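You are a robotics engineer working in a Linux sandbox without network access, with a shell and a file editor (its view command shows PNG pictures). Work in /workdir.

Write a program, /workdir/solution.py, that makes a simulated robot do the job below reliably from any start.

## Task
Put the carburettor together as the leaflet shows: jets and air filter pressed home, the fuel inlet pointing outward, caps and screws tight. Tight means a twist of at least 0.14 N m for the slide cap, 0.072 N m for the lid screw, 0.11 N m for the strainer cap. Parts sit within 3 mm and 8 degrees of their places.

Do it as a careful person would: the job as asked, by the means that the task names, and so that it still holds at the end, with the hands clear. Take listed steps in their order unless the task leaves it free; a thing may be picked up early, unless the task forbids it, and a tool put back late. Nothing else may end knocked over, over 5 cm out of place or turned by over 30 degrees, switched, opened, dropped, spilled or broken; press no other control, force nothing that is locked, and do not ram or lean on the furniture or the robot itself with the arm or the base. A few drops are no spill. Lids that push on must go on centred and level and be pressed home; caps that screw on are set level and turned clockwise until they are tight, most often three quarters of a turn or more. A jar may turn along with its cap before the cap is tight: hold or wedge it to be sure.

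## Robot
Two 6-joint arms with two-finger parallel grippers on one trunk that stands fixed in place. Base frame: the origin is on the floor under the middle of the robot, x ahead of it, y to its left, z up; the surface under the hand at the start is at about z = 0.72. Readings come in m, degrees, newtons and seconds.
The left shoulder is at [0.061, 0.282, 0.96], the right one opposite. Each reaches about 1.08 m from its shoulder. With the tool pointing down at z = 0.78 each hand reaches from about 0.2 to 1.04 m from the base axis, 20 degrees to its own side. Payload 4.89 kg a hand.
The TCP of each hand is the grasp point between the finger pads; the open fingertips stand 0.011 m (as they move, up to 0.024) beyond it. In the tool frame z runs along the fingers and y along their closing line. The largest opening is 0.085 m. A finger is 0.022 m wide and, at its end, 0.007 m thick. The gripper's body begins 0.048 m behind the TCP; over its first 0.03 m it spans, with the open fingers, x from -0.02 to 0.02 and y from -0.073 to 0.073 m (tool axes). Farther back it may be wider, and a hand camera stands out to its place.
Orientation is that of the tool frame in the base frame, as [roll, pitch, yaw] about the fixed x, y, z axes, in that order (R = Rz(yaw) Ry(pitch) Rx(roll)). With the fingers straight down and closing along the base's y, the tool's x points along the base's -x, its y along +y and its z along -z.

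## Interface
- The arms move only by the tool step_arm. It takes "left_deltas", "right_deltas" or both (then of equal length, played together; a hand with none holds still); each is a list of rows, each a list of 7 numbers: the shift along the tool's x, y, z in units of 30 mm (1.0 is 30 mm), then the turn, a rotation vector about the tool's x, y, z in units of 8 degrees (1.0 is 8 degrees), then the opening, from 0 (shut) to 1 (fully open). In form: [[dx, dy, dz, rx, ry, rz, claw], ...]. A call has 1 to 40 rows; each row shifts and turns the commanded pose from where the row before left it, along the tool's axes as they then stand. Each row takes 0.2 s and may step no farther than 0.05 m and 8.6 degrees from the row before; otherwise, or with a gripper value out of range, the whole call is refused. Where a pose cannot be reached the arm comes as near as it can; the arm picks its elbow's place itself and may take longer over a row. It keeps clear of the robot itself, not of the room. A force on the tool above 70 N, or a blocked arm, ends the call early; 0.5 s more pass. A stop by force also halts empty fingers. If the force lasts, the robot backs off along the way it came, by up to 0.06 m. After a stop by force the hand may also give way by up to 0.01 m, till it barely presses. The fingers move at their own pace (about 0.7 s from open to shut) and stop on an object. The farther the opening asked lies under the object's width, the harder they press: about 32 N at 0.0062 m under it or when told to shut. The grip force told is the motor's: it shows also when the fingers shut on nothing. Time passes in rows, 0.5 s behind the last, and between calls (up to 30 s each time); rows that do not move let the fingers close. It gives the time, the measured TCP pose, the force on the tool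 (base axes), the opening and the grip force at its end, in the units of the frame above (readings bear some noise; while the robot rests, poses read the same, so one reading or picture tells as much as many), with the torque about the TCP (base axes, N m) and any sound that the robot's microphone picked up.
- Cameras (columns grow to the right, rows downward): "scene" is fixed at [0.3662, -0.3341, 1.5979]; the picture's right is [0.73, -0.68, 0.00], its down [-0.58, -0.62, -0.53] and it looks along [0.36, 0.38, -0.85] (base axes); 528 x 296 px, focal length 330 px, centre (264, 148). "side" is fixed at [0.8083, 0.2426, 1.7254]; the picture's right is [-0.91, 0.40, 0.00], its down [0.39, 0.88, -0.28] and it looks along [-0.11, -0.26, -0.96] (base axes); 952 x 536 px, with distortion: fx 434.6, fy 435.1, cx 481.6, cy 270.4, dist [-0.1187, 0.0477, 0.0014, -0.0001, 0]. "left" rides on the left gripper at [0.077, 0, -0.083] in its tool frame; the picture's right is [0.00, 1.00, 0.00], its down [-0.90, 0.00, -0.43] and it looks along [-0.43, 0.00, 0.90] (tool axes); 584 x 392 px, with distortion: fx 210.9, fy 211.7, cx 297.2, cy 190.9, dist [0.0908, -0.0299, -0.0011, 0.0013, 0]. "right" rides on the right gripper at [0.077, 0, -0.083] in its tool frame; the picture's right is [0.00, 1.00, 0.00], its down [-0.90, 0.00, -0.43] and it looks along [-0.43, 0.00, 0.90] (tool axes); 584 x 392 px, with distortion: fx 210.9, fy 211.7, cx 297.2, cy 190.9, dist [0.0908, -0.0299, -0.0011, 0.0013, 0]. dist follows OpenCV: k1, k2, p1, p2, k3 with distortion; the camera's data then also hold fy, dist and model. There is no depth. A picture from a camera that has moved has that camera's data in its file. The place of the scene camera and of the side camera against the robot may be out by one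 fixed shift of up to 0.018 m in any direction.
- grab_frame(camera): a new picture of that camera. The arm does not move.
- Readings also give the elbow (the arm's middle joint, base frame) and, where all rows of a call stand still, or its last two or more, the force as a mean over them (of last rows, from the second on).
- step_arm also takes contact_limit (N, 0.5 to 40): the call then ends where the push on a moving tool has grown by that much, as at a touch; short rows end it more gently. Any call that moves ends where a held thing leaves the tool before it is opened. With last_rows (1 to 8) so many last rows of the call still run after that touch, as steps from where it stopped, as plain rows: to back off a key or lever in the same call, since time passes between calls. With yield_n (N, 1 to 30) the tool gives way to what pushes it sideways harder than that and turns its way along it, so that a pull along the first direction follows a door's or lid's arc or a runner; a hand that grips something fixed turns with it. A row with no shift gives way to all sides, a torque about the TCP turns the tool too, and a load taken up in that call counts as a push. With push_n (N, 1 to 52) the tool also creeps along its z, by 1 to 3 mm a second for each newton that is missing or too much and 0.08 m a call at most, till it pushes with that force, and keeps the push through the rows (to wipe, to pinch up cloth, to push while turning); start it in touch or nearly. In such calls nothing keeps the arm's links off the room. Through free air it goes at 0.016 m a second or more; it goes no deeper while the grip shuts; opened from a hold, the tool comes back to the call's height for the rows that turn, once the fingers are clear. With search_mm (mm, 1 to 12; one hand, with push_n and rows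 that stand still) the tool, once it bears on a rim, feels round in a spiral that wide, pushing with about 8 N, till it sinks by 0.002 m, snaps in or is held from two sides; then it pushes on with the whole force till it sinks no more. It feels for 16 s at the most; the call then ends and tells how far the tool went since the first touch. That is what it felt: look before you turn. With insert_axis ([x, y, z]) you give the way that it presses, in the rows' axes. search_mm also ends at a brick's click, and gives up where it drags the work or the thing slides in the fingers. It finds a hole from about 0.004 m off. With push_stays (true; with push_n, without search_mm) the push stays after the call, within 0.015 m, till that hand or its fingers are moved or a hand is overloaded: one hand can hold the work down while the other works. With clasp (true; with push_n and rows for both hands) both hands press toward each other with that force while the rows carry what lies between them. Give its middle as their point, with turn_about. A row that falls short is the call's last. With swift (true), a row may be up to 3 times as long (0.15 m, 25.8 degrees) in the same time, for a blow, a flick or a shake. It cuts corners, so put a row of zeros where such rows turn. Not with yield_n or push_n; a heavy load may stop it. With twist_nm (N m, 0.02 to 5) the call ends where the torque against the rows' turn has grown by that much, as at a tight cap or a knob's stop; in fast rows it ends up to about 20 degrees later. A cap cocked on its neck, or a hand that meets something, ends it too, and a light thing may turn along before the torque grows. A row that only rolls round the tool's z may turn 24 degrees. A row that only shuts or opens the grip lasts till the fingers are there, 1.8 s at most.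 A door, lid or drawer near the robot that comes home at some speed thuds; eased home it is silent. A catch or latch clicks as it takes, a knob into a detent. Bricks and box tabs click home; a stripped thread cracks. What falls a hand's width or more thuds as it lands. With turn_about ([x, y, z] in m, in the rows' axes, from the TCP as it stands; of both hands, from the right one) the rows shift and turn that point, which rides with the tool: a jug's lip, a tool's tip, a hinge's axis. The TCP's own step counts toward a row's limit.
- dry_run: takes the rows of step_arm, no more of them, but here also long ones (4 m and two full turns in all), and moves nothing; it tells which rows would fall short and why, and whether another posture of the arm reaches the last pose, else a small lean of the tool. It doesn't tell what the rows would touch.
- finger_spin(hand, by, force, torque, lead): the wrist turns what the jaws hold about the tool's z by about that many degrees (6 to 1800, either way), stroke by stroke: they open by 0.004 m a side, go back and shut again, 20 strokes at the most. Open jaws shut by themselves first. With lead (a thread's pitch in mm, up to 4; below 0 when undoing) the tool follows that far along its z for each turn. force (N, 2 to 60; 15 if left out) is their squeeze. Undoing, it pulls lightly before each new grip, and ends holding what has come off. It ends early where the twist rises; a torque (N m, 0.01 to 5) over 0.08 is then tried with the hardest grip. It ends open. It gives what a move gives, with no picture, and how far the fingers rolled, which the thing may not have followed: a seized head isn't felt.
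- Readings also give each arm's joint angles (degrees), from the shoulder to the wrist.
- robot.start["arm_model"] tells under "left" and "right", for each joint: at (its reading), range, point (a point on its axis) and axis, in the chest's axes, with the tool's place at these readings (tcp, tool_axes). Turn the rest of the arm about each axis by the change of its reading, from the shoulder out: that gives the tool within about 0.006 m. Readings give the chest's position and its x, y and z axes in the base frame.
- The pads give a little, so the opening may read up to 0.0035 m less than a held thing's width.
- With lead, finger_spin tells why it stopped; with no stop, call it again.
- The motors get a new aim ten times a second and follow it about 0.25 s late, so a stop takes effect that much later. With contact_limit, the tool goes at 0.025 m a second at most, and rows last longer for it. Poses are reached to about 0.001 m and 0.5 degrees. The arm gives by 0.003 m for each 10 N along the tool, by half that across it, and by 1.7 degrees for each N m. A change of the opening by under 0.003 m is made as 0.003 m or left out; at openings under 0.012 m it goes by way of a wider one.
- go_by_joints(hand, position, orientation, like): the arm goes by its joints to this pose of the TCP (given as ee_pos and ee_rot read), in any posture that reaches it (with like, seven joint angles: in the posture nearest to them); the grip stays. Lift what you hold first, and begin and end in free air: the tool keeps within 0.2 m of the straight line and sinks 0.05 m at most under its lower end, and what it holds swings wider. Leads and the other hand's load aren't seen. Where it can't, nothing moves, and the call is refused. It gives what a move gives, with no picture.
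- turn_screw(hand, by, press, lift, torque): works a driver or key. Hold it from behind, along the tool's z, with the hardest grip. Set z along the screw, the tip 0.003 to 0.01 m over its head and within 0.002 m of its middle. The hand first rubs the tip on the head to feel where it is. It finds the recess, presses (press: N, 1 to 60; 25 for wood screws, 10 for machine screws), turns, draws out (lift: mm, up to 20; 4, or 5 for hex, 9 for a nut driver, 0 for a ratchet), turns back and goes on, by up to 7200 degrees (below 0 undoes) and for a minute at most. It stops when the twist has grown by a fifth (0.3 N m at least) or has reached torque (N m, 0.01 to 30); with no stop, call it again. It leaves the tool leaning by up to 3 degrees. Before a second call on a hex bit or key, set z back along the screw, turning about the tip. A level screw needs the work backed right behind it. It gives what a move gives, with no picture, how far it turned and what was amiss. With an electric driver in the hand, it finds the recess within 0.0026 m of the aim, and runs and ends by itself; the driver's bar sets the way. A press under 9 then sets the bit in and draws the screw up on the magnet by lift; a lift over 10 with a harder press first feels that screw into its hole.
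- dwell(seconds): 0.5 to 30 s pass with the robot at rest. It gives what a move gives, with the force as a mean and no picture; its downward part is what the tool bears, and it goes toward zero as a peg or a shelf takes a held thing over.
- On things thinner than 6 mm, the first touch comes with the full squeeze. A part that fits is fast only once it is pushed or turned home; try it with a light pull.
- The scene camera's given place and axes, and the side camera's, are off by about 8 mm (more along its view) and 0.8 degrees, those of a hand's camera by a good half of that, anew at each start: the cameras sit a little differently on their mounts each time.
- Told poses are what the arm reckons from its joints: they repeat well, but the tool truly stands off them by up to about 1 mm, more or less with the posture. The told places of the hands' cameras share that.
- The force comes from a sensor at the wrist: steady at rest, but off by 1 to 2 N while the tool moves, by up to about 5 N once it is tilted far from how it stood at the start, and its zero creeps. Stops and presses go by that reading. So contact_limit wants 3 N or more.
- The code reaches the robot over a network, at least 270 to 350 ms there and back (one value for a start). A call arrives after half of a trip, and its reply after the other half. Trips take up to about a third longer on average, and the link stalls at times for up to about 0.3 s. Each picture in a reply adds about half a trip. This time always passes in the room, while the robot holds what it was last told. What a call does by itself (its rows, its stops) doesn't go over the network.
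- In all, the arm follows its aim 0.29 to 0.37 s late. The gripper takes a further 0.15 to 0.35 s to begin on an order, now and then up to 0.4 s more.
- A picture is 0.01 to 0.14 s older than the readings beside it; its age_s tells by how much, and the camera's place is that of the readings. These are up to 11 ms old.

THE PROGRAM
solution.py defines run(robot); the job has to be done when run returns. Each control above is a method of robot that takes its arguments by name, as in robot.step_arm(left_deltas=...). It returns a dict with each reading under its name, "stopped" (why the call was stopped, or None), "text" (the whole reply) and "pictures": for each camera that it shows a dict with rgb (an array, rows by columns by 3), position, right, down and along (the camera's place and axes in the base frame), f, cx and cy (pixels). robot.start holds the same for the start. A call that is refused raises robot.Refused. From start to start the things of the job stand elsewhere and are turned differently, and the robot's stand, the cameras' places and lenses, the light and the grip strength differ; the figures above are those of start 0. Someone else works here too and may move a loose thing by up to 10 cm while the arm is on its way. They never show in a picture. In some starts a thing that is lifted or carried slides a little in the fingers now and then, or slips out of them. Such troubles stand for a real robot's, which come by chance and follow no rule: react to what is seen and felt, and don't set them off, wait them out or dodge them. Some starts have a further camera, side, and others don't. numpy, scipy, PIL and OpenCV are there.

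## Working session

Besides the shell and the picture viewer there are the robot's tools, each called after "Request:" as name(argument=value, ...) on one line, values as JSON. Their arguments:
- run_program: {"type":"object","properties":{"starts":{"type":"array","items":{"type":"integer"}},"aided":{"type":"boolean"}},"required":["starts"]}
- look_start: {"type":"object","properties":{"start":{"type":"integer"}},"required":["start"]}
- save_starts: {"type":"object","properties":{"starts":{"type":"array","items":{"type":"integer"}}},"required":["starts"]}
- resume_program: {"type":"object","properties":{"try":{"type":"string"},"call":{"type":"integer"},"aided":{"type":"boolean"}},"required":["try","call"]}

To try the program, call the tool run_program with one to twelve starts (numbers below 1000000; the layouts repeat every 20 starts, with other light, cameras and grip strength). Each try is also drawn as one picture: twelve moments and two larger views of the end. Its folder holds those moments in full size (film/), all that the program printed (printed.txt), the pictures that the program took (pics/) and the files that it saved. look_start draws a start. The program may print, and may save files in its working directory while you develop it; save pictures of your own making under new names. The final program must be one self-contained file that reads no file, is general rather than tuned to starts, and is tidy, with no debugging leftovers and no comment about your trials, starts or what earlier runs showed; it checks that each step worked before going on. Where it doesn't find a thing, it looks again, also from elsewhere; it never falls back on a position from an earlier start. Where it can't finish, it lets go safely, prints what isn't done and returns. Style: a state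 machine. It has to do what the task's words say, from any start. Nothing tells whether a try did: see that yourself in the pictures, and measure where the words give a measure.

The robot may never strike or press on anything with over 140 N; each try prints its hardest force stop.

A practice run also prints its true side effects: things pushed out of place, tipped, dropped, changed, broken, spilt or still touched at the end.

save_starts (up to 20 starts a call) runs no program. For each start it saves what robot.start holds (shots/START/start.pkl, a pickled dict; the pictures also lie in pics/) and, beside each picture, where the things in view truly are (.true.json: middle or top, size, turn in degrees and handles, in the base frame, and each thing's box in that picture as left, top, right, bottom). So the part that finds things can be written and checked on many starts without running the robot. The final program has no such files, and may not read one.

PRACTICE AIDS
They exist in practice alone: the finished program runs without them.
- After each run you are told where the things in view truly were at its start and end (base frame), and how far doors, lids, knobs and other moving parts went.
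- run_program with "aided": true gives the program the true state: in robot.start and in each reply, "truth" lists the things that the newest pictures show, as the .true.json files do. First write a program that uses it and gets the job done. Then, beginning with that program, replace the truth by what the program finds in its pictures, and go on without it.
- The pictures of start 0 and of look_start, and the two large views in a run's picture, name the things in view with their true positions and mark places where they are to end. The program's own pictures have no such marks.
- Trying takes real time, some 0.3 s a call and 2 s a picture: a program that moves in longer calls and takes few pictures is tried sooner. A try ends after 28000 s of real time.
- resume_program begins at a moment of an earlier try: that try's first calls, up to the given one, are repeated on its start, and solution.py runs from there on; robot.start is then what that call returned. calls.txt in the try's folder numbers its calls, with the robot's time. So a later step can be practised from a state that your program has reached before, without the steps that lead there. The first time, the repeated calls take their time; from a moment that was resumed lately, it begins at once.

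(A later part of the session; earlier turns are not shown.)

```bash
cd /workdir && cat dev/dv.py; cat tmp/ed.py; cat tmp/trk3.py; wc -l src/*.py
```

```text
import sys,pickle,glob,json,time,builtins
import numpy as np
for _f in sorted(glob.glob('/workdir/src/[a-y]_*.py'))+['/workdir/dev/common.py']: exec(compile(open(_f).read(),_f,'exec'))
print=builtins.print
def note(*a,views=None,solid=None): print('  ',*map(fmt,a))
def shot_truth(s):
    th={}
    for f in glob.glob(f'/workdir/shots/{s%20}/pics/*.true.json'):
        for t in json.load(open(f))['things']: th.setdefault(t['name'],{})[tuple(t['centre'])]=t
    return {k:list(v.values()) for k,v in th.items()}
def shot_body(s):
    g=shot_truth(s)['lid gasket'][0]['centre']; return Pose([g[0]-.05,g[1]-.225,.732])
def show(im,name='tmp/a.png'): cv2.imwrite('/workdir/'+name,im)
def tile(ims,cols):
    h=max(i.shape[0] for i in ims); w=max(i.shape[1] for i in ims)
    ims=[np.pad(i,((0,h-i.shape[0]),(0,w-i.shape[1]),(0,0))) for i in ims]
    while len(ims)%cols: ims.append(ims[0]*0)
    return np.vstack([np.hstack(ims[i:i+cols]) for i in range(0,len(ims),cols)])
def unpack(d):
    told=Pose(*d['told']); rgb=d['rgb'] if 'rgb' in d else cv2.imdecode(d['png'],1)
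    pic=dict(rgb=rgb,position=told.p,right=told.R[:,0],down=told.R[:,1],along=told.R[:,2],f=d['focal'][0],fy=d['focal'][1],cx=d['centre'][0],cy=d['centre'][1],dist=d['lens'])
    return View(pic,told.inverse()*Pose(*d['pose']),d['wood'],Pose(*d['tool']),d['width'])
def load_view(f): return unpack(pickle.load(open(f,'rb')))
def load_run(s,run='014'):
    d=pickle.load(open(f'/workdir/runs/{run}_start{s}/state.pkl','rb'))
    return Pose(*d['body']),[load_view(f) for f in sorted(glob.glob(f'/workdir/runs/{run}_start{s}/survey_*.pkl'))]
def near_views(views,p,n=4):
    p=np.array(p); return sorted([v for v in views if v.sees(p[None])[0]],key=lambda v:length(v.pose.p-p))[:n]
class Fake:
    """A robot that goes wherever it is told."""
    Refused=ValueError
    def __init__(s,d):
        s.poses={k:Pose(e['pose'][0]-e['offset'],e['pose'][1]) for k,e in d['hands'].items()}; s.w={k:e['width'] for k,e in d['hands'].items()}
        s.start=dict(s.reply(),arm_model=d['model']); s.start['chest position']=[0,0,.96]
    def reply(s):
        o=dict(stopped=None,text='')
        for k,p in s.poses.items():
            o.update({k+'_ee_pos':p.p,k+'_ee_rot':Rotation.from_matrix(p.R).as_euler('xyz',degrees=True),k+'_wrist_force':[0,0,0],k+'_moment':[0,0,0],k+'_gripper_width':s.w[k],k+'_grasp_force':0})
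        return o
    def step_arm(s,**k):
        for side in s.poses:
            for r in k.get(side+'_deltas',[]):
                s.poses[side]=s.poses[side]*Pose(np.array(r[:3])*.03,Rotation.from_rotvec(np.array(r[3:6])*8,degrees=True).as_matrix())
                if r[6]>0: s.w[side]=r[6]*.085
        return s.reply()
def offline(f):
    d=pickle.load(open('/workdir/runs/'+f+'.pkl','rb')); n=d if 'job' in d else None; d=d.get('job',d)
    global SPY,JOB
    r=Fake(d); SPY=Spy(r); JOB=Assembly(r); thaw(JOB,d)
    if n:
        shape=[k for k,v in SHAPE_NAMES.items() if v==n['shape']][0]
        return JOB,[unpack(v) for v in n['views']],Solid(shape,Pose(*n['pose']))
    return JOB
def load_note(f):
    """(views, solid, truth, frozen job) of a note file, without building a job."""
    n=pickle.load(open(f,'rb')); shape=[k for k,v in SHAPE_NAMES.items() if v==n['shape']][0]
    return [unpack(v) for v in n['views']],Solid(shape,Pose(*n['pose'])),n.get('truth'),n['job']
def notes(kind,name=None,runs='03[8-9]*'):
    out=[]
    for f in sorted(glob.glob(f'/workdir/runs/{runs}/n*_{kind}.pkl')):
        if name is None or pickle.load(open(f,'rb'))['shape']==name: out.append(f)
    return out
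def sub(f,a,b,n=1):
    f=f if '/' in f else [g for g in __import__('glob').glob('/workdir/src/*.py') if g.split('/')[-1].startswith(f)][0]
    s=open(f).read(); assert s.count(a)>=1,(f,a[:80]); assert n==0 or s.count(a)==1,('several',f,a[:80]); open(f,'w').write(s.replace(a,b))
def between(f,a,b,new):
    f=f if '/' in f else [g for g in __import__('glob').glob('/workdir/src/*.py') if g.split('/')[-1].startswith(f)][0]
    s=open(f).read(); i=s.index(a); j=s.index(b,i+1) if b else len(s); open(f,'w').write(s[:i]+new+s[j:])
import sys
exec(open('tmp/trk.py').read().split("def fitness")[0])
fs=notes('held',runs=sys.argv[2])+notes('passing',runs=sys.argv[2])
for f in fs[int(sys.argv[1])::2]:
    name,hand,views,screens,seen,t=case(f)
    h0,s0=track(hand.held,hand.pose,views,screens); e=(h0.middle-t['centre'])*1e3; tilt=angle(h0.pose.axis,Z)
    if length(e)>2.5 or abs(tilt-t['tilt'])>3:
        print(f"{name[4:]:22s} {SHAPE_NAMES[seen.shape]:16s} tilt {tilt:4.1f}/{t['tilt']} err {e.round(1)} share {s0:.2f} fit {fitness(h0,views,screens):.2f} moved {((h0.middle-hand.held.middle)*1e3).round(1)}",flush=True)
print(len(fs))
   105 src/a_head.py
   265 src/b_shapes.py
   286 src/c_vision.py
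   353 src/d_find.py
   330 src/e_arm.py
   218 src/f_parts.py
   329 src/g_skills.py
   398 src/h_machine.py
  2284 total
```

```bash
cd /workdir && cat src/h_machine.py
```

```text
# ------------------------------------------------------------------------------- the state machine

# The hand's yaw and tilt, the camera's distance from the body, and how far off to the side the body shows.
CALIBRATION_VIEWS = [(0, 11, 0.14, 0), (0, -35, 0.16, 0), (45, -35, 0.16, 0), (90, -35, 0.16, 0), (90, 11, 0.16, 0.65),
                     (45, 11, 0.16, -0.65), (0, 5, 0.16, 0.65), (-45, 11, 0.16, -0.65), (-90, 11, 0.14, 0),
                     (-90, -15, 0.15, 0), (-45, -30, 0.16, 0)]
TOWER_RIM = np.array([-6, 0, 85.5]) * MM
SEARCH_ORDER = [SCREWDRIVER, FILTER, LID, GASKET, SLIDE_CAP, FLOAT, STRAINER_CAP, SLIDE, MAIN_JET, SPRING, STRAINER,
                IDLE_JET, SCREW]
MOST_SETBACKS, MOST_STEPS = 14, 450


class Assembly:
    """Each state is a method that does its work and returns the next state."""

    def __init__(self, robot):
        self.robot, self.room = robot, Room(make_parts())
        self.hands = right, left = Hand(robot, "right", self.room), Hand(robot, "left", self.room)
        right.other, left.other = left, right
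        self.part = self.hand = self.resting_place = None
        self.calibrated = False
        self.steps = self.setbacks = self.fumbles = self.surveys = self.spin = 0

    def step(self, state):
        self.steps += 1
        if self.steps > MOST_STEPS or state == self.locate and self.part.setbacks > MOST_SETBACKS:
            state = self.finish
        try:
            return state()
        except (Trouble, self.robot.Refused) as trouble:
            print(f"{state.__name__}: {trouble}")
            (self.part or self).setbacks += 1
            return None if state == self.finish else self.recover

    def by_nearness(self, point):
        return sorted(self.hands, key=lambda hand: -hand.sign * self.room.body.local(point)[1] + (hand.sign > 0) * 0.02)

    def loose_screws(self):
        return [part for part in self.room.parts if part.shape is SCREW and not part.tight]

    def hover(self, gap):
        """The tool pose that holds the part so far over its seat's mouth."""
        return over_seat(self.room, self.part, self.part.entry + gap, self.spin) * self.part.holder.load.pose.inverse()

    # Getting to know the room

    def calibrate(self):
        """Finds the body, and with it how each camera sits on its hand."""
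        room = self.room
        if room.body is None:
            sightings = (find_plate(hand.view(self.robot.start["pictures"][hand.side]), 0.72 + BOARD_THICKNESS)
                         for hand in self.hands)
            room.body = max(sightings, key=lambda sighting: sighting[0])[1]
        room.leaflet = room.body * Pose((0.14, 0.047, -BOARD_THICKNESS), turn(Y, LEAFLET_LEAN))
        for hand in self.hands:
            hand.other.park()
            hand.set_opening(FULL_OPENING)
            views = []
            for yaw, tilt, distance, aside in CALIBRATION_VIEWS:
                axes = turn(Z, -hand.sign * yaw) @ turn(Y, tilt) @ down(0)
                sight = distance * unit((-0.2, hand.sign * aside, 1)) + CAMERA
                views.append(hand.look([Pose(room.body(0.075 * Z) - axes @ sight, axes)]))
            views = [view for view in views if view]
            hand.wood = wood_colour(views, room.body)
            for view in views:
                view.balance(hand.wood)
            mount, body, share = best_calibration(views, room.body, hand.mount)
            note("calibrated", len(views), share, body.p, Pose().step_to(mount))
            if share < 0.46:
                room.body = max((find_plate(view, room.body.p[2]) for view in views), key=lambda sighting: sighting[0])[1]
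                raise Trouble("the carburettor body does not show where it was expected")
            error = touch(hand, body(TOWER_RIM)) * Z
            hand.mount, body, share = calibrate(views, body.shifted(error), mount, height_known=True)
            note("calibrated", len(views), share, Pose().step_to(body), Pose().step_to(hand.mount))
            if hand is self.hands[0]:
                room.body = body
            else:
                hand.shift_frame(room.body.p - body.p)
        self.calibrated = True
        return self.survey

    def survey(self):
        """Looks over the whole board and finds every part that is still loose, the large ones first."""
        room, views = self.room, []
        for hand in reversed(self.hands):
            hand.other.park()
            hand.set_opening(FULL_OPENING)
            for k, y in enumerate(np.arange(0.03, 0.5, 0.065)):
                ways = [turn(Z, -hand.sign * yaw) @ turn(Y, tilt) @ down(0)
                        for yaw, tilt in ((90, 8), (90, 0), (60, 0), (90, -10), (45, -15))]
                x = 0.07 if (k + self.surveys) % 2 else -0.09
                views.append(hand.look(Pose(room.body((x, hand.sign * (y - back), 0.2)) - axes @ CAMERA, axes)
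                                       for back in (0, 0.03, 0.06, 0.1) for axes in ways))
        views, self.surveys = [view for view in views if view], self.surveys + 1
        room.leaflet = find_leaflet(views, room.body * Pose((0.16, 0.047, -BOARD_THICKNESS), turn(Y, LEAFLET_LEAN)))
        dump("survey", views)
        loose = [part for part in room.parts if not part.done]
        views = [view.without(room.solids(loose)) for view in views]
        for part in loose:
            part.solid = None
        for part in sorted(loose, key=lambda part: SEARCH_ORDER.index(part.shape)):
            part.certainty, part.solid = find(part, views, room, room.solids())
            if part.solid:
                note("survey", part.name, part.certainty, room.body.local(part.solid.middle) / MM, solid=part.solid)
                views = [view.without([part.solid]) for view in views]
        return self.choose

    # Fetching a part

    def choose(self):
        """Turns to the next part of the leaflet."""
        self.part = part = next((part for part in self.room.parts if not part.done), None)
        return self.finish if not part else self.press_home if part.placed else self.locate

    def locate(self):
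        """Looks closely where the part was last seen, and follows it if it lies elsewhere now."""
        room, part = self.room, self.part
        for attempt in range(3 if part.solid else 0):
            hand, expected = self.by_nearness(part.solid.middle)[0], part.solid.middle
            hand.other.park()
            screens, good = room.solids([part]), GOOD_MATCH - 0.02 * part.setbacks
            views = [view.without(screens) for view in look_around(hand, part.solid, [part], attempt + part.setbacks)]
            score, solid = find_again(part, views, room, 0.015 + part.shape.reach / 2, 2)
            if score < good or part.doubts(expected):
                part.false_leads += [expected] * int(score < good - 0.1)
                score, solid = find_again(part, views, room, 0.14, 30)
            if score < good - 0.1:
                note("locate failed", score, views=views, solid=solid)
                break
            part.certainty, part.solid = score, solid
            if part.fit == TOOL:
                part.solid.pose.R = frame(part.solid.pose.axis, Z)
            note("locate", len(views), score, length(solid.middle - expected) / MM, views=views, solid=part.solid)
            if score > good and length(solid.middle - expected) < 0.03:
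                if part.shape in HOLLOW and abs(solid.pose.axis[2]) < 0.7:
                    part.solid = right_way_round(solid, views + look_at_ends(hand, solid, [part]))
                    note("ends", part.solid is not solid)
                return self.pick
        part.solid = None
        raise Trouble(f"the {part.name} is not to be seen")

    def pick(self):
        """Takes the part ready to fit if it stands, to pass it on if it lies, or else anyhow."""
        room, part, solid = self.room, self.part, self.part.solid
        tilt, is_spare = angle(solid.pose.axis, Z), part.fit == TOOL and not self.loose_screws()
        if is_spare and length(solid.skin - self.resting_place(part.shape.skin)).max() < 0.025:
            part.done = True
            return self.choose
        ways = (True, False) if part.setbacks % 4 == 3 and part.shape.is_round and part.fit != TOOL else (False, True)
        for rough, hand in itertools.product(ways, self.by_nearness(solid.middle)):
            if rough:
                grips = rough_grips(part, solid, room)
            elif not (is_spare or reaches_seat(hand if tilt < 35 else hand.other, part)):
                continue
            elif tilt < 35:
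                grips = list(ready_grips(part, solid))
                for grip in grips if part.shape is GASKET else ():
                    grip.cost -= 2 * sunk(grip, room, 0.0) / MM
                for grip in grips if not part.shape.is_round else ():
                    grip.cost += fitting_spin(hand, part, grip.pose.inverse() * solid.pose)[1]
            else:
                on_head = tilt > (100 if part.shape is LID else 140)
                grips = foot_grips(part, solid) if on_head else stem_grips(part, solid, room)
            hand.other.park()
            grip = best_grip(hand, part, grips)
            if grip:
                note("grip", hand.side, grip.purpose, grip.opening / MM, grip.cost, angle(grip.pose.axis, -Z), grip.grounded)
                try:
                    close_in(hand, part, grip)
                    if part.fit == TOOL and not self.resting_place:
                        self.resting_place = solid.pose
                    pick_up(hand, part, grip)
                except Trouble:
                    part.false_leads.append(solid.middle)
                    raise
                self.fumbles = 0
                return self.carry
        part.false_leads.append(solid.middle)
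        raise Trouble(f"there is no room to take the {part.name}")

    def carry(self):
        """Decides what to do with the part in the hand; after a few fumbles it is taken anew."""
        part = self.part
        if part.fit == TOOL and (self.fumbles > 3 or not self.loose_screws()):
            return self.put_back
        if part.fit != TOOL and self.fumbles > 1 or part.holder.grip.purpose == ROUGH:
            return self.set_aside
        return self.align if part.holder.grip.purpose == READY else self.hand_over

    def set_aside(self):
        """Puts the part down in the open, to be taken anew."""
        put_down(self.part)
        self.part.setbacks += 1
        return self.locate

    def hand_over(self):
        """Passes the part to the other hand, which takes it by its top."""
        pass_on(self.part.holder, self.part, ready_grips)
        return self.align

    # Fitting it

    def align(self):
        """Brings the part over its seat and measures how it sits in the fingers."""
        part = self.part
        self.hand = hand = part.holder
        if part.fit == TOOL:
            part.seat = self.loose_screws()[0].seat
        for _ in range(3):
            hand.other.park()
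            self.spin, cost = fitting_spin(hand, part, hand.load.pose)
            if cost == np.inf:
                raise Trouble(f"there is no room to fit the {part.name} with this grip")
            hand.travel(self.hover(0.018))
            if hand.feel(-0.012 * Z):
                hand.slide(0.006 * Z)
            expected = hand.held
            measure_held(hand, part)
            if angle(expected.pose.axis, hand.held.pose.axis) < 6 and length(expected.middle - hand.held.middle) < 6 * MM:
                break
        hand.other.park()
        return self.drive if part.fit == TOOL else self.insert

    def insert(self):
        """Lowers the part into its seat by feel."""
        part, hand = self.part, self.part.holder

        def above_release():
            return self.room.height(hand.held.pose.p) - part.release

        slack = 3 * MM if part.fit == FLANGE else 2 * MM if part.shape is SCREW else 0.5 * (part.entry - part.release)
        hand.follow([self.hover(2 * MM)], 0.25 * MM)
        touched = hand.feel(-(above_release() + 1.5 * MM) * Z)
        note("lowered", touched, self.room.body.local(hand.held.pose.p) / MM, hand.force)
        if part.shape is SCREW:     # one that sinks right through the lid is in, however it sits in the fingers
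            slack = max(slack, above_release() - 8.5 * MM)
        if not hand.is_empty and (part.shape in (LID, SCREW) or above_release() > 2 * MM and part.shape is not GASKET):
            hand.search(6)
            note("searched", self.room.body.local(hand.held.pose.p) / MM, hand.force)
        if not hand.is_empty and part.shape is SCREW and slack < above_release() < 7 * MM:
            hand.search(6, 2)
            note("searched", self.room.body.local(hand.held.pose.p) / MM, hand.force)
        if hand.is_empty:
            return self.release
        if above_release() > slack:
            hand.slide(0.02 * Z)
            if part.shape is SCREW and not self.fumbles:
                hand.park()
                square_up(hand.other, next(lid for lid in self.room.parts if lid.shape is LID))
            raise Trouble(f"the {part.name} does not go in")
        return self.screw_on if part.fit == CAP else self.release

    def screw_on(self):
        """Turns a cap down stroke by stroke until it is tight."""
        room, part, hand = self.room, self.part, self.part.holder
        axis = over_seat(room, part, 0, 0)
        for _ in range(7):
            idle, start = hand.moment[2], hand.aim
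            stopped = hand.send([axis * Pose(R=turn(Z, -degrees)) * axis.inverse() * start
                                 for degrees in np.linspace(0, hand.roll(start) + STROKE, 41)[1:]],
                                0, push_n=4, twist_nm=0.6 * part.torque)
            note("stroke", bool(stopped), room.body.local(hand.held.pose.p) / MM, hand.force, hand.moment[2] - idle)
            if stopped and tighten(hand, part.torque, idle, 4):
                return self.release
            cap = Solid(part.shape, over_seat(room, part, room.height(hand.held.pose.p), 0))
            hand.set_opening(hand.grip.width + 8 * MM)
            hand.twist(hand.roll(hand.aim) - STROKE)
            hand.follow([tips_at(cap.pose(part.top[0] * Z), frame(-cap.pose.axis, hand.pose.R[:, 0]), hand.grip.width)])
            hand.set_opening(0.0)
            hand.hold(cap)
        let_go(hand, part, 8 * MM)
        raise Trouble(f"the {part.name} does not get tight")

    def release(self):
        """Lets go of the part on its seat."""
        part = self.part
        let_go(part.holder, part, 5 * MM)
        part.solid, part.placed = Solid(part.shape, over_seat(self.room, part, part.seat[2], self.spin)), True
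        return self.press_home

    def press_home(self):
        """Feels whether the part has gone all the way down; a push fit is pressed until it has."""
        part, hand, excess = self.part, self.hand, 0.0
        hand.snapped = False
        for force in {PRESS: (34, 40), FLANGE: (0, 10) if part.shape is LID else ()}.get(part.fit, (0, 6)):
            excess = press_on(hand, part, force)
            if excess < (0.5 * MM if part.fit == PRESS and not hand.snapped else 1.3 * MM):
                break
        tr(TRUE_NAMES.get(part.name, part.name))
        if excess > 1.3 * MM:
            part.solid, part.placed = Solid(part.shape, part.solid.pose.shifted(excess * Z)), False
            return self.retake
        if excess < -5.5 * MM:
            part.placed = False
            raise Trouble(f"the {part.name} is not on its seat")
        part.done = part.fit != FLANGE
        return self.choose if part.done else self.inspect

    def inspect(self):
        """Looks whether the holes of the gasket or the lid lie over those of the chamber."""
        part = self.part
        for attempt, (shift, degrees) in enumerate(((1.4, 2), (1.6, 2.5), (2, 3))):
            if attempt or part.shape is LID:
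                square_up(self.hand, part)
            seen, share = look_on_body(self.hand, part)
            off = part.solid.pose.step_to(seen.pose)
            note("off", off)
            if share > 0.45 and length(off[:2]) < shift * MM and off[2] < 2 * MM and abs(off[5]) < np.radians(degrees):
                part.done = True
                return self.choose
        part.placed = False
        return self.retake

    def retake(self):
        """Takes hold of a part that has stuck on its way down, to fit it anew."""
        print(f"the {self.part.name} does not sit right")
        self.part.setbacks += 1
        seen, share = look_on_body(self.hand, self.part)
        if share < 0.35 or self.part.setbacks > MOST_SETBACKS:
            raise Trouble(f"the {self.part.name} cannot be made out on the carburettor")
        self.part.solid = seen
        return self.pick

    def drive(self):
        """Turns a screw in with the screwdriver until it is tight, then feels that its head is down."""
        hand, screw = self.part.holder, self.loose_screws()[0]
        hand.follow([self.hover(5 * MM).shifted(MM * (self.fumbles > 1) * heading(180 * self.fumbles))], 0.25 * MM)
        idle, stopped, tight = hand.moment[2], None, False
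        for _ in range(6):
            stopped = hand.read(self.robot.turn_screw(hand=hand.side, by=3600, press=10, lift=4, torque=0.12))["stopped"]
            hand.aim = hand.pose
            tight = "twist" in (stopped or "") and tighten(hand, screw.torque, idle, 8)
            if tight or "twist" not in (stopped or "twist"):
                break
        if tight:
            hand.twist(-3, push_n=8)
        hand.slide(0.03 * Z)
        tr("lid screw")
        if not tight:
            raise Trouble(f"the {screw.name} did not tighten: {stopped}")
        hand.park()
        if reaches_seat(hand.other, screw) and press_on(hand.other, screw) > 1.5 * MM - SCREW_TRAVEL:
            raise Trouble(f"the head of the {screw.name} is not down")
        screw.tight, self.part.setbacks, self.fumbles = True, 0, 0
        return self.carry

    def put_back(self):
        """Lays the screwdriver down as it was found; a screw that it has not tightened is checked again."""
        if self.part.holder.grip.purpose == READY:
            pass_on(self.part.holder, self.part, return_grips)
        hand = self.part.holder
        hand.other.park()
        set_down(hand, self.part, [self.resting_place * hand.load.pose.inverse()])
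        for screw in self.loose_screws():
            screw.done = False
        return self.choose

    # Setbacks and the end

    def recover(self):
        """After a setback: finds out what the hands still hold, and goes on from there."""
        part = self.part
        for hand in self.hands:
            hand.read(self.robot.dwell(seconds=0.5))
            hand.aim = hand.pose
            if hand.load and hand.is_empty:
                if part.holder is hand:
                    seated = Solid(part.shape, over_seat(self.room, part, part.seat[2], self.spin))
                    part.placed = part.fit != TOOL and length((hand.held.middle - seated.middle)[:2]) < 0.015
                    part.solid, part.holder, self.hand = seated if part.placed else fallen(hand.held, self.room), None, hand
                hand.load = None
        if (part or self).setbacks > MOST_SETBACKS:
            return self.finish
        if not self.calibrated:
            return self.calibrate
        if not part or not part.solid:
            return self.survey
        self.fumbles += 1
        return self.carry if part.holder else self.press_home if part.placed else self.locate

    def finish(self):
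        """Tells what is left undone, puts down whatever is still held and takes the hands clear."""
        undone = [part.name for part in self.room.parts if not part.done]
        print(f"Not done: {', '.join(undone)}." if undone else "The carburettor is together.")
        if self.part and self.part.holder:
            put_down(self.part)
        for hand in self.hands:
            hand.park()
        return None


def run(robot):
    job = Assembly(robot)
    state = job.calibrate
    while state:
        state = job.step(state)
```

```bash
cd /workdir && cat tmp/trk.py | head -40; grep -n -i "strainer" runs/047_start127/log.txt | head; awk 'NR>=1' runs/047_start127/log.txt | sed -n '/fuel strainer/,$p' | head -90 | cut -c1-170
```

```text
exec(open('dev/dv.py').read())
def case(f):
    name=f[len('/workdir/runs/'):-4]
    job,views,seen=offline(name)
    hand=job.part.holder
    tool=Pose(*pickle.load(open(f,'rb'))['job']['hands'][hand.side]['pose'])
    hand.pose=tool
    screens=[hand.fingers]+([s for s in job.room.solids() if s.shape not in FITTINGS] if 'held' in f else [])
    truth=pickle.load(open(f,'rb'))['truth']
    t=min(truth[SHAPE_NAMES[seen.shape]],key=lambda t:length(t['centre']-seen.middle))
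    return name,hand,views,screens,seen,t
def fitness(solid,views,screens):
    out=[]
    for v in views:
        o=visible_outline(v,solid,screens)
        if len(o.points)<3: out.append((0,0,0)); continue
        e=find_edges(v,o,solid.pose,1.5)
        m=np.abs(e.misses(solid.pose))/e.weight
        ef=edge_fit(v,solid.pose(o.points)[None],(o.normals@solid.pose.R.T)[None],o.inner,0)[0][0]
        out.append((len(o.points),np.sum(e.weight**2*np.exp(-0.5*(m/0.5)**2)),ef.sum()))
    return np.array(out)
if __name__=='__main__':
  for f in notes('held')+notes('passing'):
    name,hand,views,screens,seen,t=case(f)
    h0,s0=refine(hand.held,views,spread(1,0.3),screens,(3,2,1.5,1.2))
    f0=fitness(h0,views,screens)
    line=f"{name[9:]:18s} {SHAPE_NAMES[seen.shape]:16s} tilt {angle(h0.pose.axis,Z):4.1f}/{t['tilt']} err {((h0.middle-t['centre'])*1e3).round(1)} n {f0[:,0]} share {s0:.2f} {f0[:,1].sum()/f0[:,0].sum():.2f} {f0[:,2].sum()/f0[:,0].sum():.2f} |"
    pivot=hand.pose((finger_reach(0)-5*MM)*Z)
    for deg in (-16,-8,-4,4,8,16):
        g=Solid(h0.shape,Pose(pivot,turn(hand.pose.R[:,1],deg))*Pose(-pivot)*h0.pose)
        h1,s1=refine(g,views,spread(2,0.3),screens,(3,2,1.5,1.2)); f1=fitness(h1,views,screens)
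        line+=f" {100*(s1-s0):+3.0f}/{100*(f1[:,1].sum()/f1[:,0].sum()-f0[:,1].sum()/f0[:,0].sum()):+3.0f}/{100*(f1[:,2].sum()/f1[:,0].sum()-f0[:,2].sum()/f0[:,0].sum()):+3.0f}"
    print(line,flush=True)
15:   95: survey strainer cap 1.36 [-79.91 150.12   7.97] 
19:   95: survey strainer 1.06 [ 80.97 305.26   9.52] 
277:801 locate strainer  t=2574 real=2163
279:809 pick strainer  t=2602 real=2177
283:816 carry strainer  t=2619 real=2186
284:816 align strainer  t=2619 real=2186
288:834 insert strainer  t=2699 real=2242
290:839 release strainer  t=2708 real=2247
291:841 press_home strainer  t=2712 real=2249
294:854 retake strainer  t=2735 real=2262
```

```bash
cd /workdir && sed -n '275,330p' runs/047_start127/log.txt | cut -c1-200; cat src/f_parts.py | sed -n 1,140p
```

```text
801 pick screwdriver  t=2574 real=2163
801 choose screwdriver  t=2574 real=2163
801 locate strainer  t=2574 real=2163
   809: locate 3 1.43 1.14 
809 pick strainer  t=2602 real=2177
   809: grip left ready 24.00 0 0.02 False 
   812: pre-grasp 0.70 0.32 
   813: approach False -0.33 
816 carry strainer  t=2619 real=2186
816 align strainer  t=2619 real=2186
   821: held 2 0.57 [-0.6 -0.6 -6.8]mm [-0. -0.  0.]deg 
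   827: held 2 0.50 [ 0.7  0.5 -9.4]mm [0. 0. 0.]deg 
   833: held 2 0.66 [ -2.8   2.7 -18.4]mm [-0.  0.  0.]deg 
834 insert strainer  t=2699 real=2242
   839: lowered False [ 0.48 54.89 94.17] [-0.6  0.7  0.4] 
839 release strainer  t=2708 real=2247
841 press_home strainer  t=2712 real=2249
   845: touch 6.50 6.50 [-0.9  1.   0.1] 
   852: touch 4.70 4.60 [-0.6  1.2  1.6] 
854 retake strainer  t=2735 real=2262
the strainer does not sit right
   862: seated 3 0.36 
862 pick strainer  t=2753 real=2273
   862: grip left ready 24.00 0 1.10 False 
   868: pre-grasp 0.59 0.33 
   869: approach True 3.91 
pick: the fingers met something over the strainer
870 recover strainer  t=2778 real=2282
872 locate strainer  t=2780 real=2283
   879: locate failed 0.51 
locate: the strainer is not to be seen
879 recover strainer  t=2799 real=2299
881 survey strainer  t=2810 real=2301
   918: survey air filter 1.03 [   0.13 -312.79   19.17] 
   918: survey strainer cap 1.39 [-79.68 150.05   8.06] 
   918: survey strainer 0.59 [131.56 157.81  -5.02] 
918 choose strainer  t=2893 real=2355
918 locate strainer  t=2893 real=2355
   926: locate failed 0.52 
locate: the strainer is not to be seen
926 recover strainer  t=2942 real=2380
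928 survey strainer  t=2953 real=2383
   962: survey air filter 0.93 [  -0.15 -312.89   19.63] 
   962: survey strainer cap 1.41 [-79.59 150.     7.71] 
   962: survey strainer 0.50 [127.62 178.18   7.51] 
962 choose strainer  t=3035 real=2427
962 locate strainer  t=3035 real=2427
   969: locate 3 0.52 14.99 
   975: locate 3 0.56 4.83 
   981: locate 3 0.65 198.38 
locate: the strainer is not to be seen
981 recover strainer  t=3128 real=2480
983 survey strainer  t=3140 real=2482
   1016: survey air filter 1.03 [   0.19 -312.73   19.11] 
   1016: survey strainer cap 1.39 [-79.75 150.35   8.23] 
   1016: survey strainer 0.60 [ 135.31 -100.43   -3.46] 


# -------------------------------------------------------------------------------- parts and grips

SCREW_TRAVEL = 4 * MM
STROKE = 145
FLANK_ANGLE, FLANGE_WIDTH, FLANGE_LENGTH, FLANGE_TOP = 34.5, 48 * MM, 74 * MM, 73.3 * MM
DROP, PRESS, CAP, FLANGE, TOOL = "drop", "press", "cap", "flange", "tool"
READY, PASSING, ROUGH = "ready", "passing", "rough"
PAD = 11 * MM


@dataclass(eq=False)
class Part:
    """A loose thing: how it looks, how it is gripped and where it belongs. Heights count from its foot."""
    name: str
    shape: Shape
    colour: int             # the colour that first gives it away
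    spot_height: float      # how high that colour stands over the ground
    tilts: tuple            # how it may rest on flat ground, in degrees from upright
    top: tuple              # for the grip from above: where the fingertips end, and its width there
    stem: tuple             # for the grip that passes it on: where the fingers end, and its width there
    belly: float            # where it is easiest to take
    fit: str                # how it is secured
    seat: tuple             # where its foot belongs, in the body's frame
    entry: float            # how high its foot is as it first meets the carburettor
    release: float          # how high its foot is as the fingers let go
    crown: float            # how high a fingertip is that touches it once it is home
    torque: float = 0.0     # the twist that it is tightened to
    two_ended: bool = False
    solid: Solid = None     # where it was last seen
    certainty: float = 0.0  # how well it matched there
    holder: object = None   # the hand that has it
    placed: bool = False    # let go of on its seat, but not yet checked
    done: bool = False
    tight: bool = False
    setbacks: int = 0
    false_leads: list = field(default_factory=list)     # places where it was sought in vain

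    def __post_init__(self):
        for name in ("spot_height", "top", "stem", "belly", "seat", "entry", "release", "crown"):
            setattr(self, name, np.multiply(getattr(self, name), MM))

    def doubts(self, point):
        """How often it was sought in vain at this point."""
        return sum(length(point - lead) < 0.012 for lead in self.false_leads)


def make_parts():
    """The parts in the leaflet's order."""
    screws = [Part(f"{side} lid screw", SCREW, GREY, 4, (0, 80, 180), (13.8, 8.7), (10.5, 4), 16,
                   DROP, (x, 54, 71), 80, 70.5, 89, 0.18) for side, x in (("near", -30), ("far", 30))]
    return [
        Part("throttle slide", SLIDE, BRASS, 16, (0, 90, 180), (26, 19), (23, 19), 18,
             DROP, (0, 0, 42), 85.5, 61, 85.5),
        Part("spring", SPRING, GREY, 12, (0, 90), (22, 11), (20, 11), 16,
             DROP, (0, 0, 56), 85.5, 65, 88, two_ended=True),
        Part("slide cap", SLIDE_CAP, GREY, 12, (0, 90, 146, 180), (4, 34), (6, 34), 7,
             CAP, (0, 0, 78), 88, 81, 100, 0.2),
        Part("main jet", MAIN_JET, BRASS, 5, (0, 84, 180), (26, 11), (20.5, 5.3), 30,
             PRESS, (14, -34, 41.5), 64.5, 48, 78.4),
        Part("idle jet", IDLE_JET, BRASS, 4, (0, 90, 180), (18.5, 8), (13.5, 4), 22.5,
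             PRESS, (-14, -34, 49.5), 64.5, 55, 78.4),
        Part("float", FLOAT, CREAM, 20, (0, 90, 143), (16, 30), (13, 30), 12,
             DROP, (0, 54, 40), 76.8, 62.5, 74),
        Part("gasket", GASKET, RED, 8, (0,), (-5, 48), (0, 48), 2,
             FLANGE, (0, 54, 73.3), 78.5, 78.8, 76.8, two_ended=True),
        Part("lid", LID, GREY, 8, (0, 124, 180), (23.5, 18), (0, 48), 28,
             FLANGE, (0, 54, 74.8), 76.8, 74.8, 106.8),
        *screws,
        Part("screwdriver", SCREWDRIVER, GREEN, 22, (86.5,), (170, 32), (162, 32), 155,
             TOOL, (30, 54, 71), 89, 89, 0),
        Part("strainer", STRAINER, CREAM, 12, (0, 90), (13, 12), (10, 12), 10,
             DROP, (0, 54, 94), 106.8, 96, 114, two_ended=True),
        Part("strainer cap", STRAINER_CAP, BRASS, 12, (0, 90, 180), (8, 26), (6, 26), 9.5,
             CAP, (0, 54, 99.4), 106.8, 102.4, 118.4, 0.16),
        Part("air filter", FILTER, GREY, 40, (0, 90, 180), (30, 56), (26, 56), 28,
             PRESS, (-52, 0, 61.5), 72.3, 65, 104.5)]


@dataclass
class Grip:
    """A way to take a part: what it serves, the tool's pose and the widths shut and open."""
    purpose: str
    pose: Pose
    width: float
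    cost: float = 0.0
    opening: float = 0.0
    grounded: bool = False


def tips_at(point, axes, width):
    """The tool pose that puts the middle between the fingertips at a point."""
    return Pose(point - finger_reach(width) * axes[:, 2], axes)


def ready_grips(part, solid):
    """Grips along the part's axis, with which it can be fitted; the deeper, the better."""
    height, width = part.top
    if part.shape is GASKET:
        ways = itertools.product((-20, 20, 160, 200), (-5 * MM, 5 * MM), [0])
    else:
        ways = itertools.product(range(0, 360, 90 if part.fit == TOOL else 15), [0], (0, 0.15, 0.3))
    for spin, shift, shallower in ways:
        along = solid.pose.R @ heading(spin)
        point = solid.pose((height + shallower * (part.shape.skin[:, 2].max() - height)) * Z) + shift * along
        yield Grip(READY, tips_at(point, frame(-solid.pose.axis, along), width), width, 7 * shallower)


def foot_grips(part, solid):
    """Slanting grips on the foot of a part that stands on its head; a corner of the pads leads."""
    height, width = part.stem
    axis, corner = solid.pose.axis, solid.pose(max(height, min(width / 2, 13 * MM)) * Z)
    ways = [(spin, width) for spin in range(0, 180, 15)] if part.shape.is_round else [
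        (FLANK_ANGLE, FLANGE_WIDTH), (-FLANK_ANGLE, FLANGE_WIDTH), (90, FLANGE_LENGTH)]
    for (spin, width), flip, pitch in itertools.product(ways, (0, 180), (60, 52, 44, -60, -52, -44)):
        axes = frame(axis, solid.pose.R @ heading(spin + flip)) @ turn(Y, pitch)
        middle = corner - PAD * np.sign(dot(axis, axes[:, 0])) * axes[:, 0]
        yield Grip(PASSING, tips_at(middle, axes, width), width, (60 - abs(pitch)) / 10)


def return_grips(part, solid):
    """Grips across the screwdriver's handle, from the side that lay upward."""
    height, width = part.stem
    for forward, flip in itertools.product((0, 5, 10, 15), (1, -1)):
        axes = frame(-solid.pose.R[:, 0], flip * solid.pose.axis)
        point = solid.pose((height - PAD - forward * MM) * Z) + axes[:, 2] * width / 3
        yield Grip(PASSING, tips_at(point, axes, width), width, forward / 10)


def crosswise(axis, leans, pitches):
    """Tool axes, near to straight down, whose fingers close across an axis; each with its lean and pitch."""
    level = unit(np.cross(Z, axis + 1e-6 * X))
    for lean, pitch, flip in itertools.product(leans, pitches, (1, -1)):
        closing = flip * turn(axis, lean) @ level
        pointing = turn(closing, pitch) @ unit(dot(Z, closing) * closing - Z)
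        yield frame(pointing, np.cross(closing, pointing)), lean, pitch


def sunk(grip, room, deepest):
```

```bash
cd /workdir && cat src/c_vision.py | sed -n 1,215p; ls runs | tail -60 | tr '\n' ' '
```

```text
# ----------------------------------------------------------------------------------------- vision

CHANNEL_WEIGHTS = np.float32([1.0, 3.0, 1.8])


@dataclass
class Solid:
    """A shape in its place."""
    shape: Shape
    pose: Pose

    @property
    def middle(self):
        return self.pose(self.shape.middle)

    @property
    def skin(self):
        return self.pose(self.shape.skin)

    def flipped(self):
        return Solid(self.shape, self.pose * Pose(2 * self.shape.middle, turn(X, 180)))

    def hides(self, eye, points):
        ranges, _ = self.shape.cast(self.pose.local(eye), self.pose.local(points))
        return ranges < length(points - eye) - 0.8 * MM


class View:
    """A picture of a hand camera, white-balanced so that the board's wood has no colour."""

    def __init__(self, picture, mount, wood, tool, width):
        axes = np.transpose([picture["right"], picture["down"], picture["along"]])
        self.told = Pose(picture["position"], Rotation.from_matrix(axes).as_matrix())
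        self.pose = self.told * mount
        self.focal = np.array([picture["f"], picture.get("fy", picture["f"])])
        self.centre = np.array([picture["cx"], picture["cy"]])
        self.lens = np.array(picture.get("dist", np.zeros(5)), float)
        self.rgb = picture["rgb"]
        self.fingers, self.width = Solid(gripper(width), tool), width
        self.clear = self.unmasked(self.fingers.shape.pieces[:9], tool, 5)
        self.balance(wood)

    def unmasked(self, pieces, pose, border=3):
        """Ones where the pieces do not cover the picture."""
        mask = np.ones(self.rgb.shape[:2], np.float32)
        for piece in pieces:
            pixels = self.project(pose(piece.cage), limit=6.0)
            pixels = pixels[pixels[:, 0] > -5000]
            if len(pixels) > 2:
                cv2.fillConvexPoly(mask, cv2.convexHull(np.int32(np.round(pixels))), 0)
        return cv2.erode(mask, np.ones((border, border), np.uint8))

    def without(self, solids):
        """The same view, blind to what the solids cover, but for the low wooden and green pieces."""
        other = copy.copy(self)
        for solid in solids:
            pieces = [piece for piece in solid.shape.pieces if piece.colour not in (WOOD, GREEN) or piece.z1 > 0.03]
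            other.clear = other.clear * self.unmasked(pieces, solid.pose)
        return other

    def balance(self, wood):
        """Derives a brightness and two colour channels, in which edges mix linearly."""
        def channels(rgb):
            red, green, blue = cv2.split(rgb.astype(np.float32) / np.float32(wood))
            return cv2.merge([(red + green) / 2, red - green, blue - green])

        self.wood = wood
        self.soft = cv2.GaussianBlur(channels(self.rgb), (0, 0), 0.7)
        unusual = [contrast(self.soft, channels(cv2.medianBlur(np.ascontiguousarray(self.rgb), size))) for size in (61, 161)]
        self.unusual, self.large_and_unusual = (u ** 2 / (u ** 2 + 0.15) for u in unusual)
        self.grains = {}

    def grain(self, blur):
        """Edge strength from 0 to 1, as a vector at twice the edge's angle, spread over blur pixels."""
        if not self.grains:
            across, upward = (cv2.Sobel(self.soft * CHANNEL_WEIGHTS, -1, *order) / 4 for order in ((1, 0), (0, 1)))
            power = dot(across, across) + dot(upward, upward) + 1e-9
            strength = np.sqrt(power) / (self.soft[..., 0] + 0.15)
            strength = np.maximum(strength - 0.7 * cv2.medianBlur(strength, 5).clip(0, 0.06), 0)
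            doubled = cv2.merge([dot(across, across) - dot(upward, upward), 2 * dot(across, upward)])
            self.grains[0] = doubled * (strength / (strength + 0.15) / power)[..., None]
        return cv2.GaussianBlur(self.grains[0], (0, 0), blur) * (1 + blur / 4) if blur else self.grains[0]

    def project(self, points, pose=None, limit=3.0):
        q = (pose or self.pose).local(points)
        depth = np.maximum(q[..., 2], 1e-4)
        x, y = q[..., 0] / depth, q[..., 1] / depth
        square = x * x + y * y
        r = np.minimum(square, 2.0)
        k1, k2, p1, p2, k3 = self.lens
        gain = 1 + r * (k1 + r * (k2 + r * k3))
        u = x * gain + 2 * p1 * x * y + p2 * (r + 2 * x * x)
        v = y * gain + 2 * p2 * x * y + p1 * (r + 2 * y * y)
        return np.where((square < limit)[..., None], np.stack([u, v], -1) * self.focal + self.centre, -9999.0)

    def sees(self, points):
        return sample(self.clear, self.project(points)) > 0.5

    def across(self, points, normals):
        """Where edge points lie in the picture, and the direction across the edge there."""
        pixels = self.project(points)
        along = unit(self.project(points + 1e-4 * np.cross(normals, unit(points - self.pose.p))) - pixels)
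        across = np.stack([-along[..., 1], along[..., 0]], -1)
        return pixels, across * np.sign(dot(across, self.project(points + 1e-4 * normals) - pixels))[..., None]


def sample(image, pixels, smooth=cv2.INTER_LINEAR):
    """The image's values at any array of pixel positions; zero outside."""
    flat = np.reshape(pixels, (-1, 2)).astype(np.float32)
    padded = np.pad(flat, ((0, -len(flat) % 512 or 512), (0, 0))).reshape(-1, 512, 2)
    values = cv2.remap(image, padded, None, smooth).reshape(-1, *image.shape[2:])
    return values[:len(flat)].reshape(pixels.shape[:-1] + image.shape[2:])


def contrast(a, b):
    """How far two samples differ for their brightness; colour counts for more, as shadows spare it."""
    change = (a - b) * CHANNEL_WEIGHTS
    return length(change) / ((a[..., 0] + b[..., 0]) / 2 + 0.15)


@dataclass
class Edges:
    """Edges found in one view for points of a model."""
    view: View
    points: np.ndarray
    found: np.ndarray
    across: np.ndarray
    weight: np.ndarray

    def misses(self, pose, camera=None):
        return dot(self.view.project(pose(self.points), camera) - self.found, self.across) * self.weight


def visible_outline(view, solid, others=()):
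    outline = solid.shape.outline(solid.pose.local(view.pose.p))
    points = solid.pose(outline.points)
    height, width = view.clear.shape
    pixels = view.project(points)
    keep = np.all((pixels > 4) & (pixels < [width - 5, height - 5]), 1)
    for other in (view.fingers, *others):
        keep[keep] = ~other.hides(view.pose.p, points[keep])
    return outline[keep]


def find_edges(view, outline, pose, reach):
    """Looks across each edge of the outline, reach pixels to either side, for the picture's own edge."""
    pixels, across = view.across(pose(outline.points), outline.normals @ pose.R.T)
    steps = np.arange(-reach - 0.75, reach + 0.76, 0.25)
    line = sample(view.soft, pixels[:, None] + steps[:, None] * across[:, None], cv2.INTER_CUBIC)
    change = length((line[:, 4:] - line[:, :-4]) * CHANNEL_WEIGHTS)
    strength = change / (line[:, :, 0].mean(1, keepdims=True) + 0.15)
    middle, offsets = strength[:, 1:-1], steps[3:-3]
    peaks = (middle >= strength[:, :-2]) & (middle > strength[:, 2:])
    merit = peaks * np.sqrt(middle) * np.exp(-0.5 * (offsets / reach) ** 2)
    rows, best = np.arange(len(merit)), merit.argmax(1)
    low, top, high = (strength[rows, best + k] for k in range(3))
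    offset = offsets[best] + 0.125 * (high - low) / np.maximum(2 * top - low - high, 1e-6)
    keep = (merit[rows, best] > 0) & (top > 0.03)
    weight = np.sqrt(top / (top + 0.1))
    return Edges(view, outline.points[keep], (pixels + offset[:, None] * across)[keep], across[keep], weight[keep])


def robust_step(misses, spread, drift, scale):
    """Minimises misses(step), heeding outliers little, while drift + step stays within its spread."""
    step = np.zeros(len(spread))
    base = misses(step)
    slopes = np.stack([(misses(1e-5 * e) - base) / 1e-5 for e in np.eye(len(spread))], 1)
    for _ in range(6):
        weight = 1 / (1 + ((base + slopes @ step) / scale) ** 2)
        normal = (slopes.T * weight) @ slopes + np.diag(1 / spread ** 2)
        step = -np.linalg.solve(normal, (slopes.T * weight) @ base + drift / spread ** 2)
    return step


def spread(shift_mm, turn_degrees):
    return np.r_[np.ones(3) * shift_mm * MM, np.ones(3) * np.radians(turn_degrees)]


def refine(solid, views, freedom, others=(), reaches=(3, 2, 1.5, 1.2), axes=np.eye(3)):
    """Fits the solid's pose to the edges in the views; also gives the share of its edges that were found.

    The freedom tells how far it may shift along, and turn about, each of the axes.
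    """
    centre = Pose(solid.shape.middle)
    guess = now = solid.pose * centre
    back, basis = centre.inverse(), np.kron(np.eye(2), axes)
    outlines = []
    for count, reach in enumerate(reaches):
        if count % 2 == 0:
            outlines = [visible_outline(view, Solid(solid.shape, now * back), others) for view in views]
        edges = [find_edges(view, outline, now * back, reach) for view, outline in zip(views, outlines)]
        step = robust_step(lambda s: np.concatenate([e.misses(now.nudged(basis @ s) * back) for e in edges]),
                           freedom, guess.step_to(now) @ basis, 0.3 * reach)
        now = now.nudged(basis @ step)
    hits = sum(np.sum(np.abs(e.misses(now * back)) < 0.7 * e.weight) for e in edges)
    return Solid(solid.shape, now * back), hits / max(sum(len(o.points) for o in outlines), 30)


def register(view, body, screens):
    """Corrects the camera's place by where the picture shows the carburettor body."""
    apparent, share = refine(Solid(BODY, body), [view], spread(1, 0.1), screens, (2.5, 1.5))
    if share > 0.3:
        view.pose = body * apparent.pose.inverse() * view.pose
    return view


def best_match(view, outline, pose, reach):
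    """Where an outline's points lie in the picture once it is shifted and scaled onto the edges."""
    def merit(depth, shifts):
        pixels, across = view.across(pose(outline.points) + depth * sight, outline.normals @ pose.R.T)
        at = pixels + shifts[:, None]
        strength = contrast(sample(view.soft, at + across), sample(view.soft, at - across))
        score = np.mean(strength / (strength + 0.25), 1)
        return score.max(), shifts[score.argmax()], at[score.argmax()]
041_start62 041_start63 041_start64 041_start68 041_start70 041_start74 041_start77 041_start78 041_start79 042_start70 043_start60 043_start65 043_start66 043_start67 043_start69 043_start71 043_start72 043_start73 043_start75 043_start76 044_start110 044_start111 044_start112 044_start113 044_start114 044_start115 044_start116 044_start117 044_start118 044_start119 045_start100 045_start101 045_start102 045_start103 045_start104 045_start105 045_start106 045_start107 045_start108 045_start109 046_start110 046_start111 046_start112 046_start113 046_start114 046_start115 046_start116 046_start117 046_start118 046_start119 047_start120 047_start121 047_start122 047_start123 047_start124 047_start125 047_start126 047_start127 047_start128 047_start129 
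```

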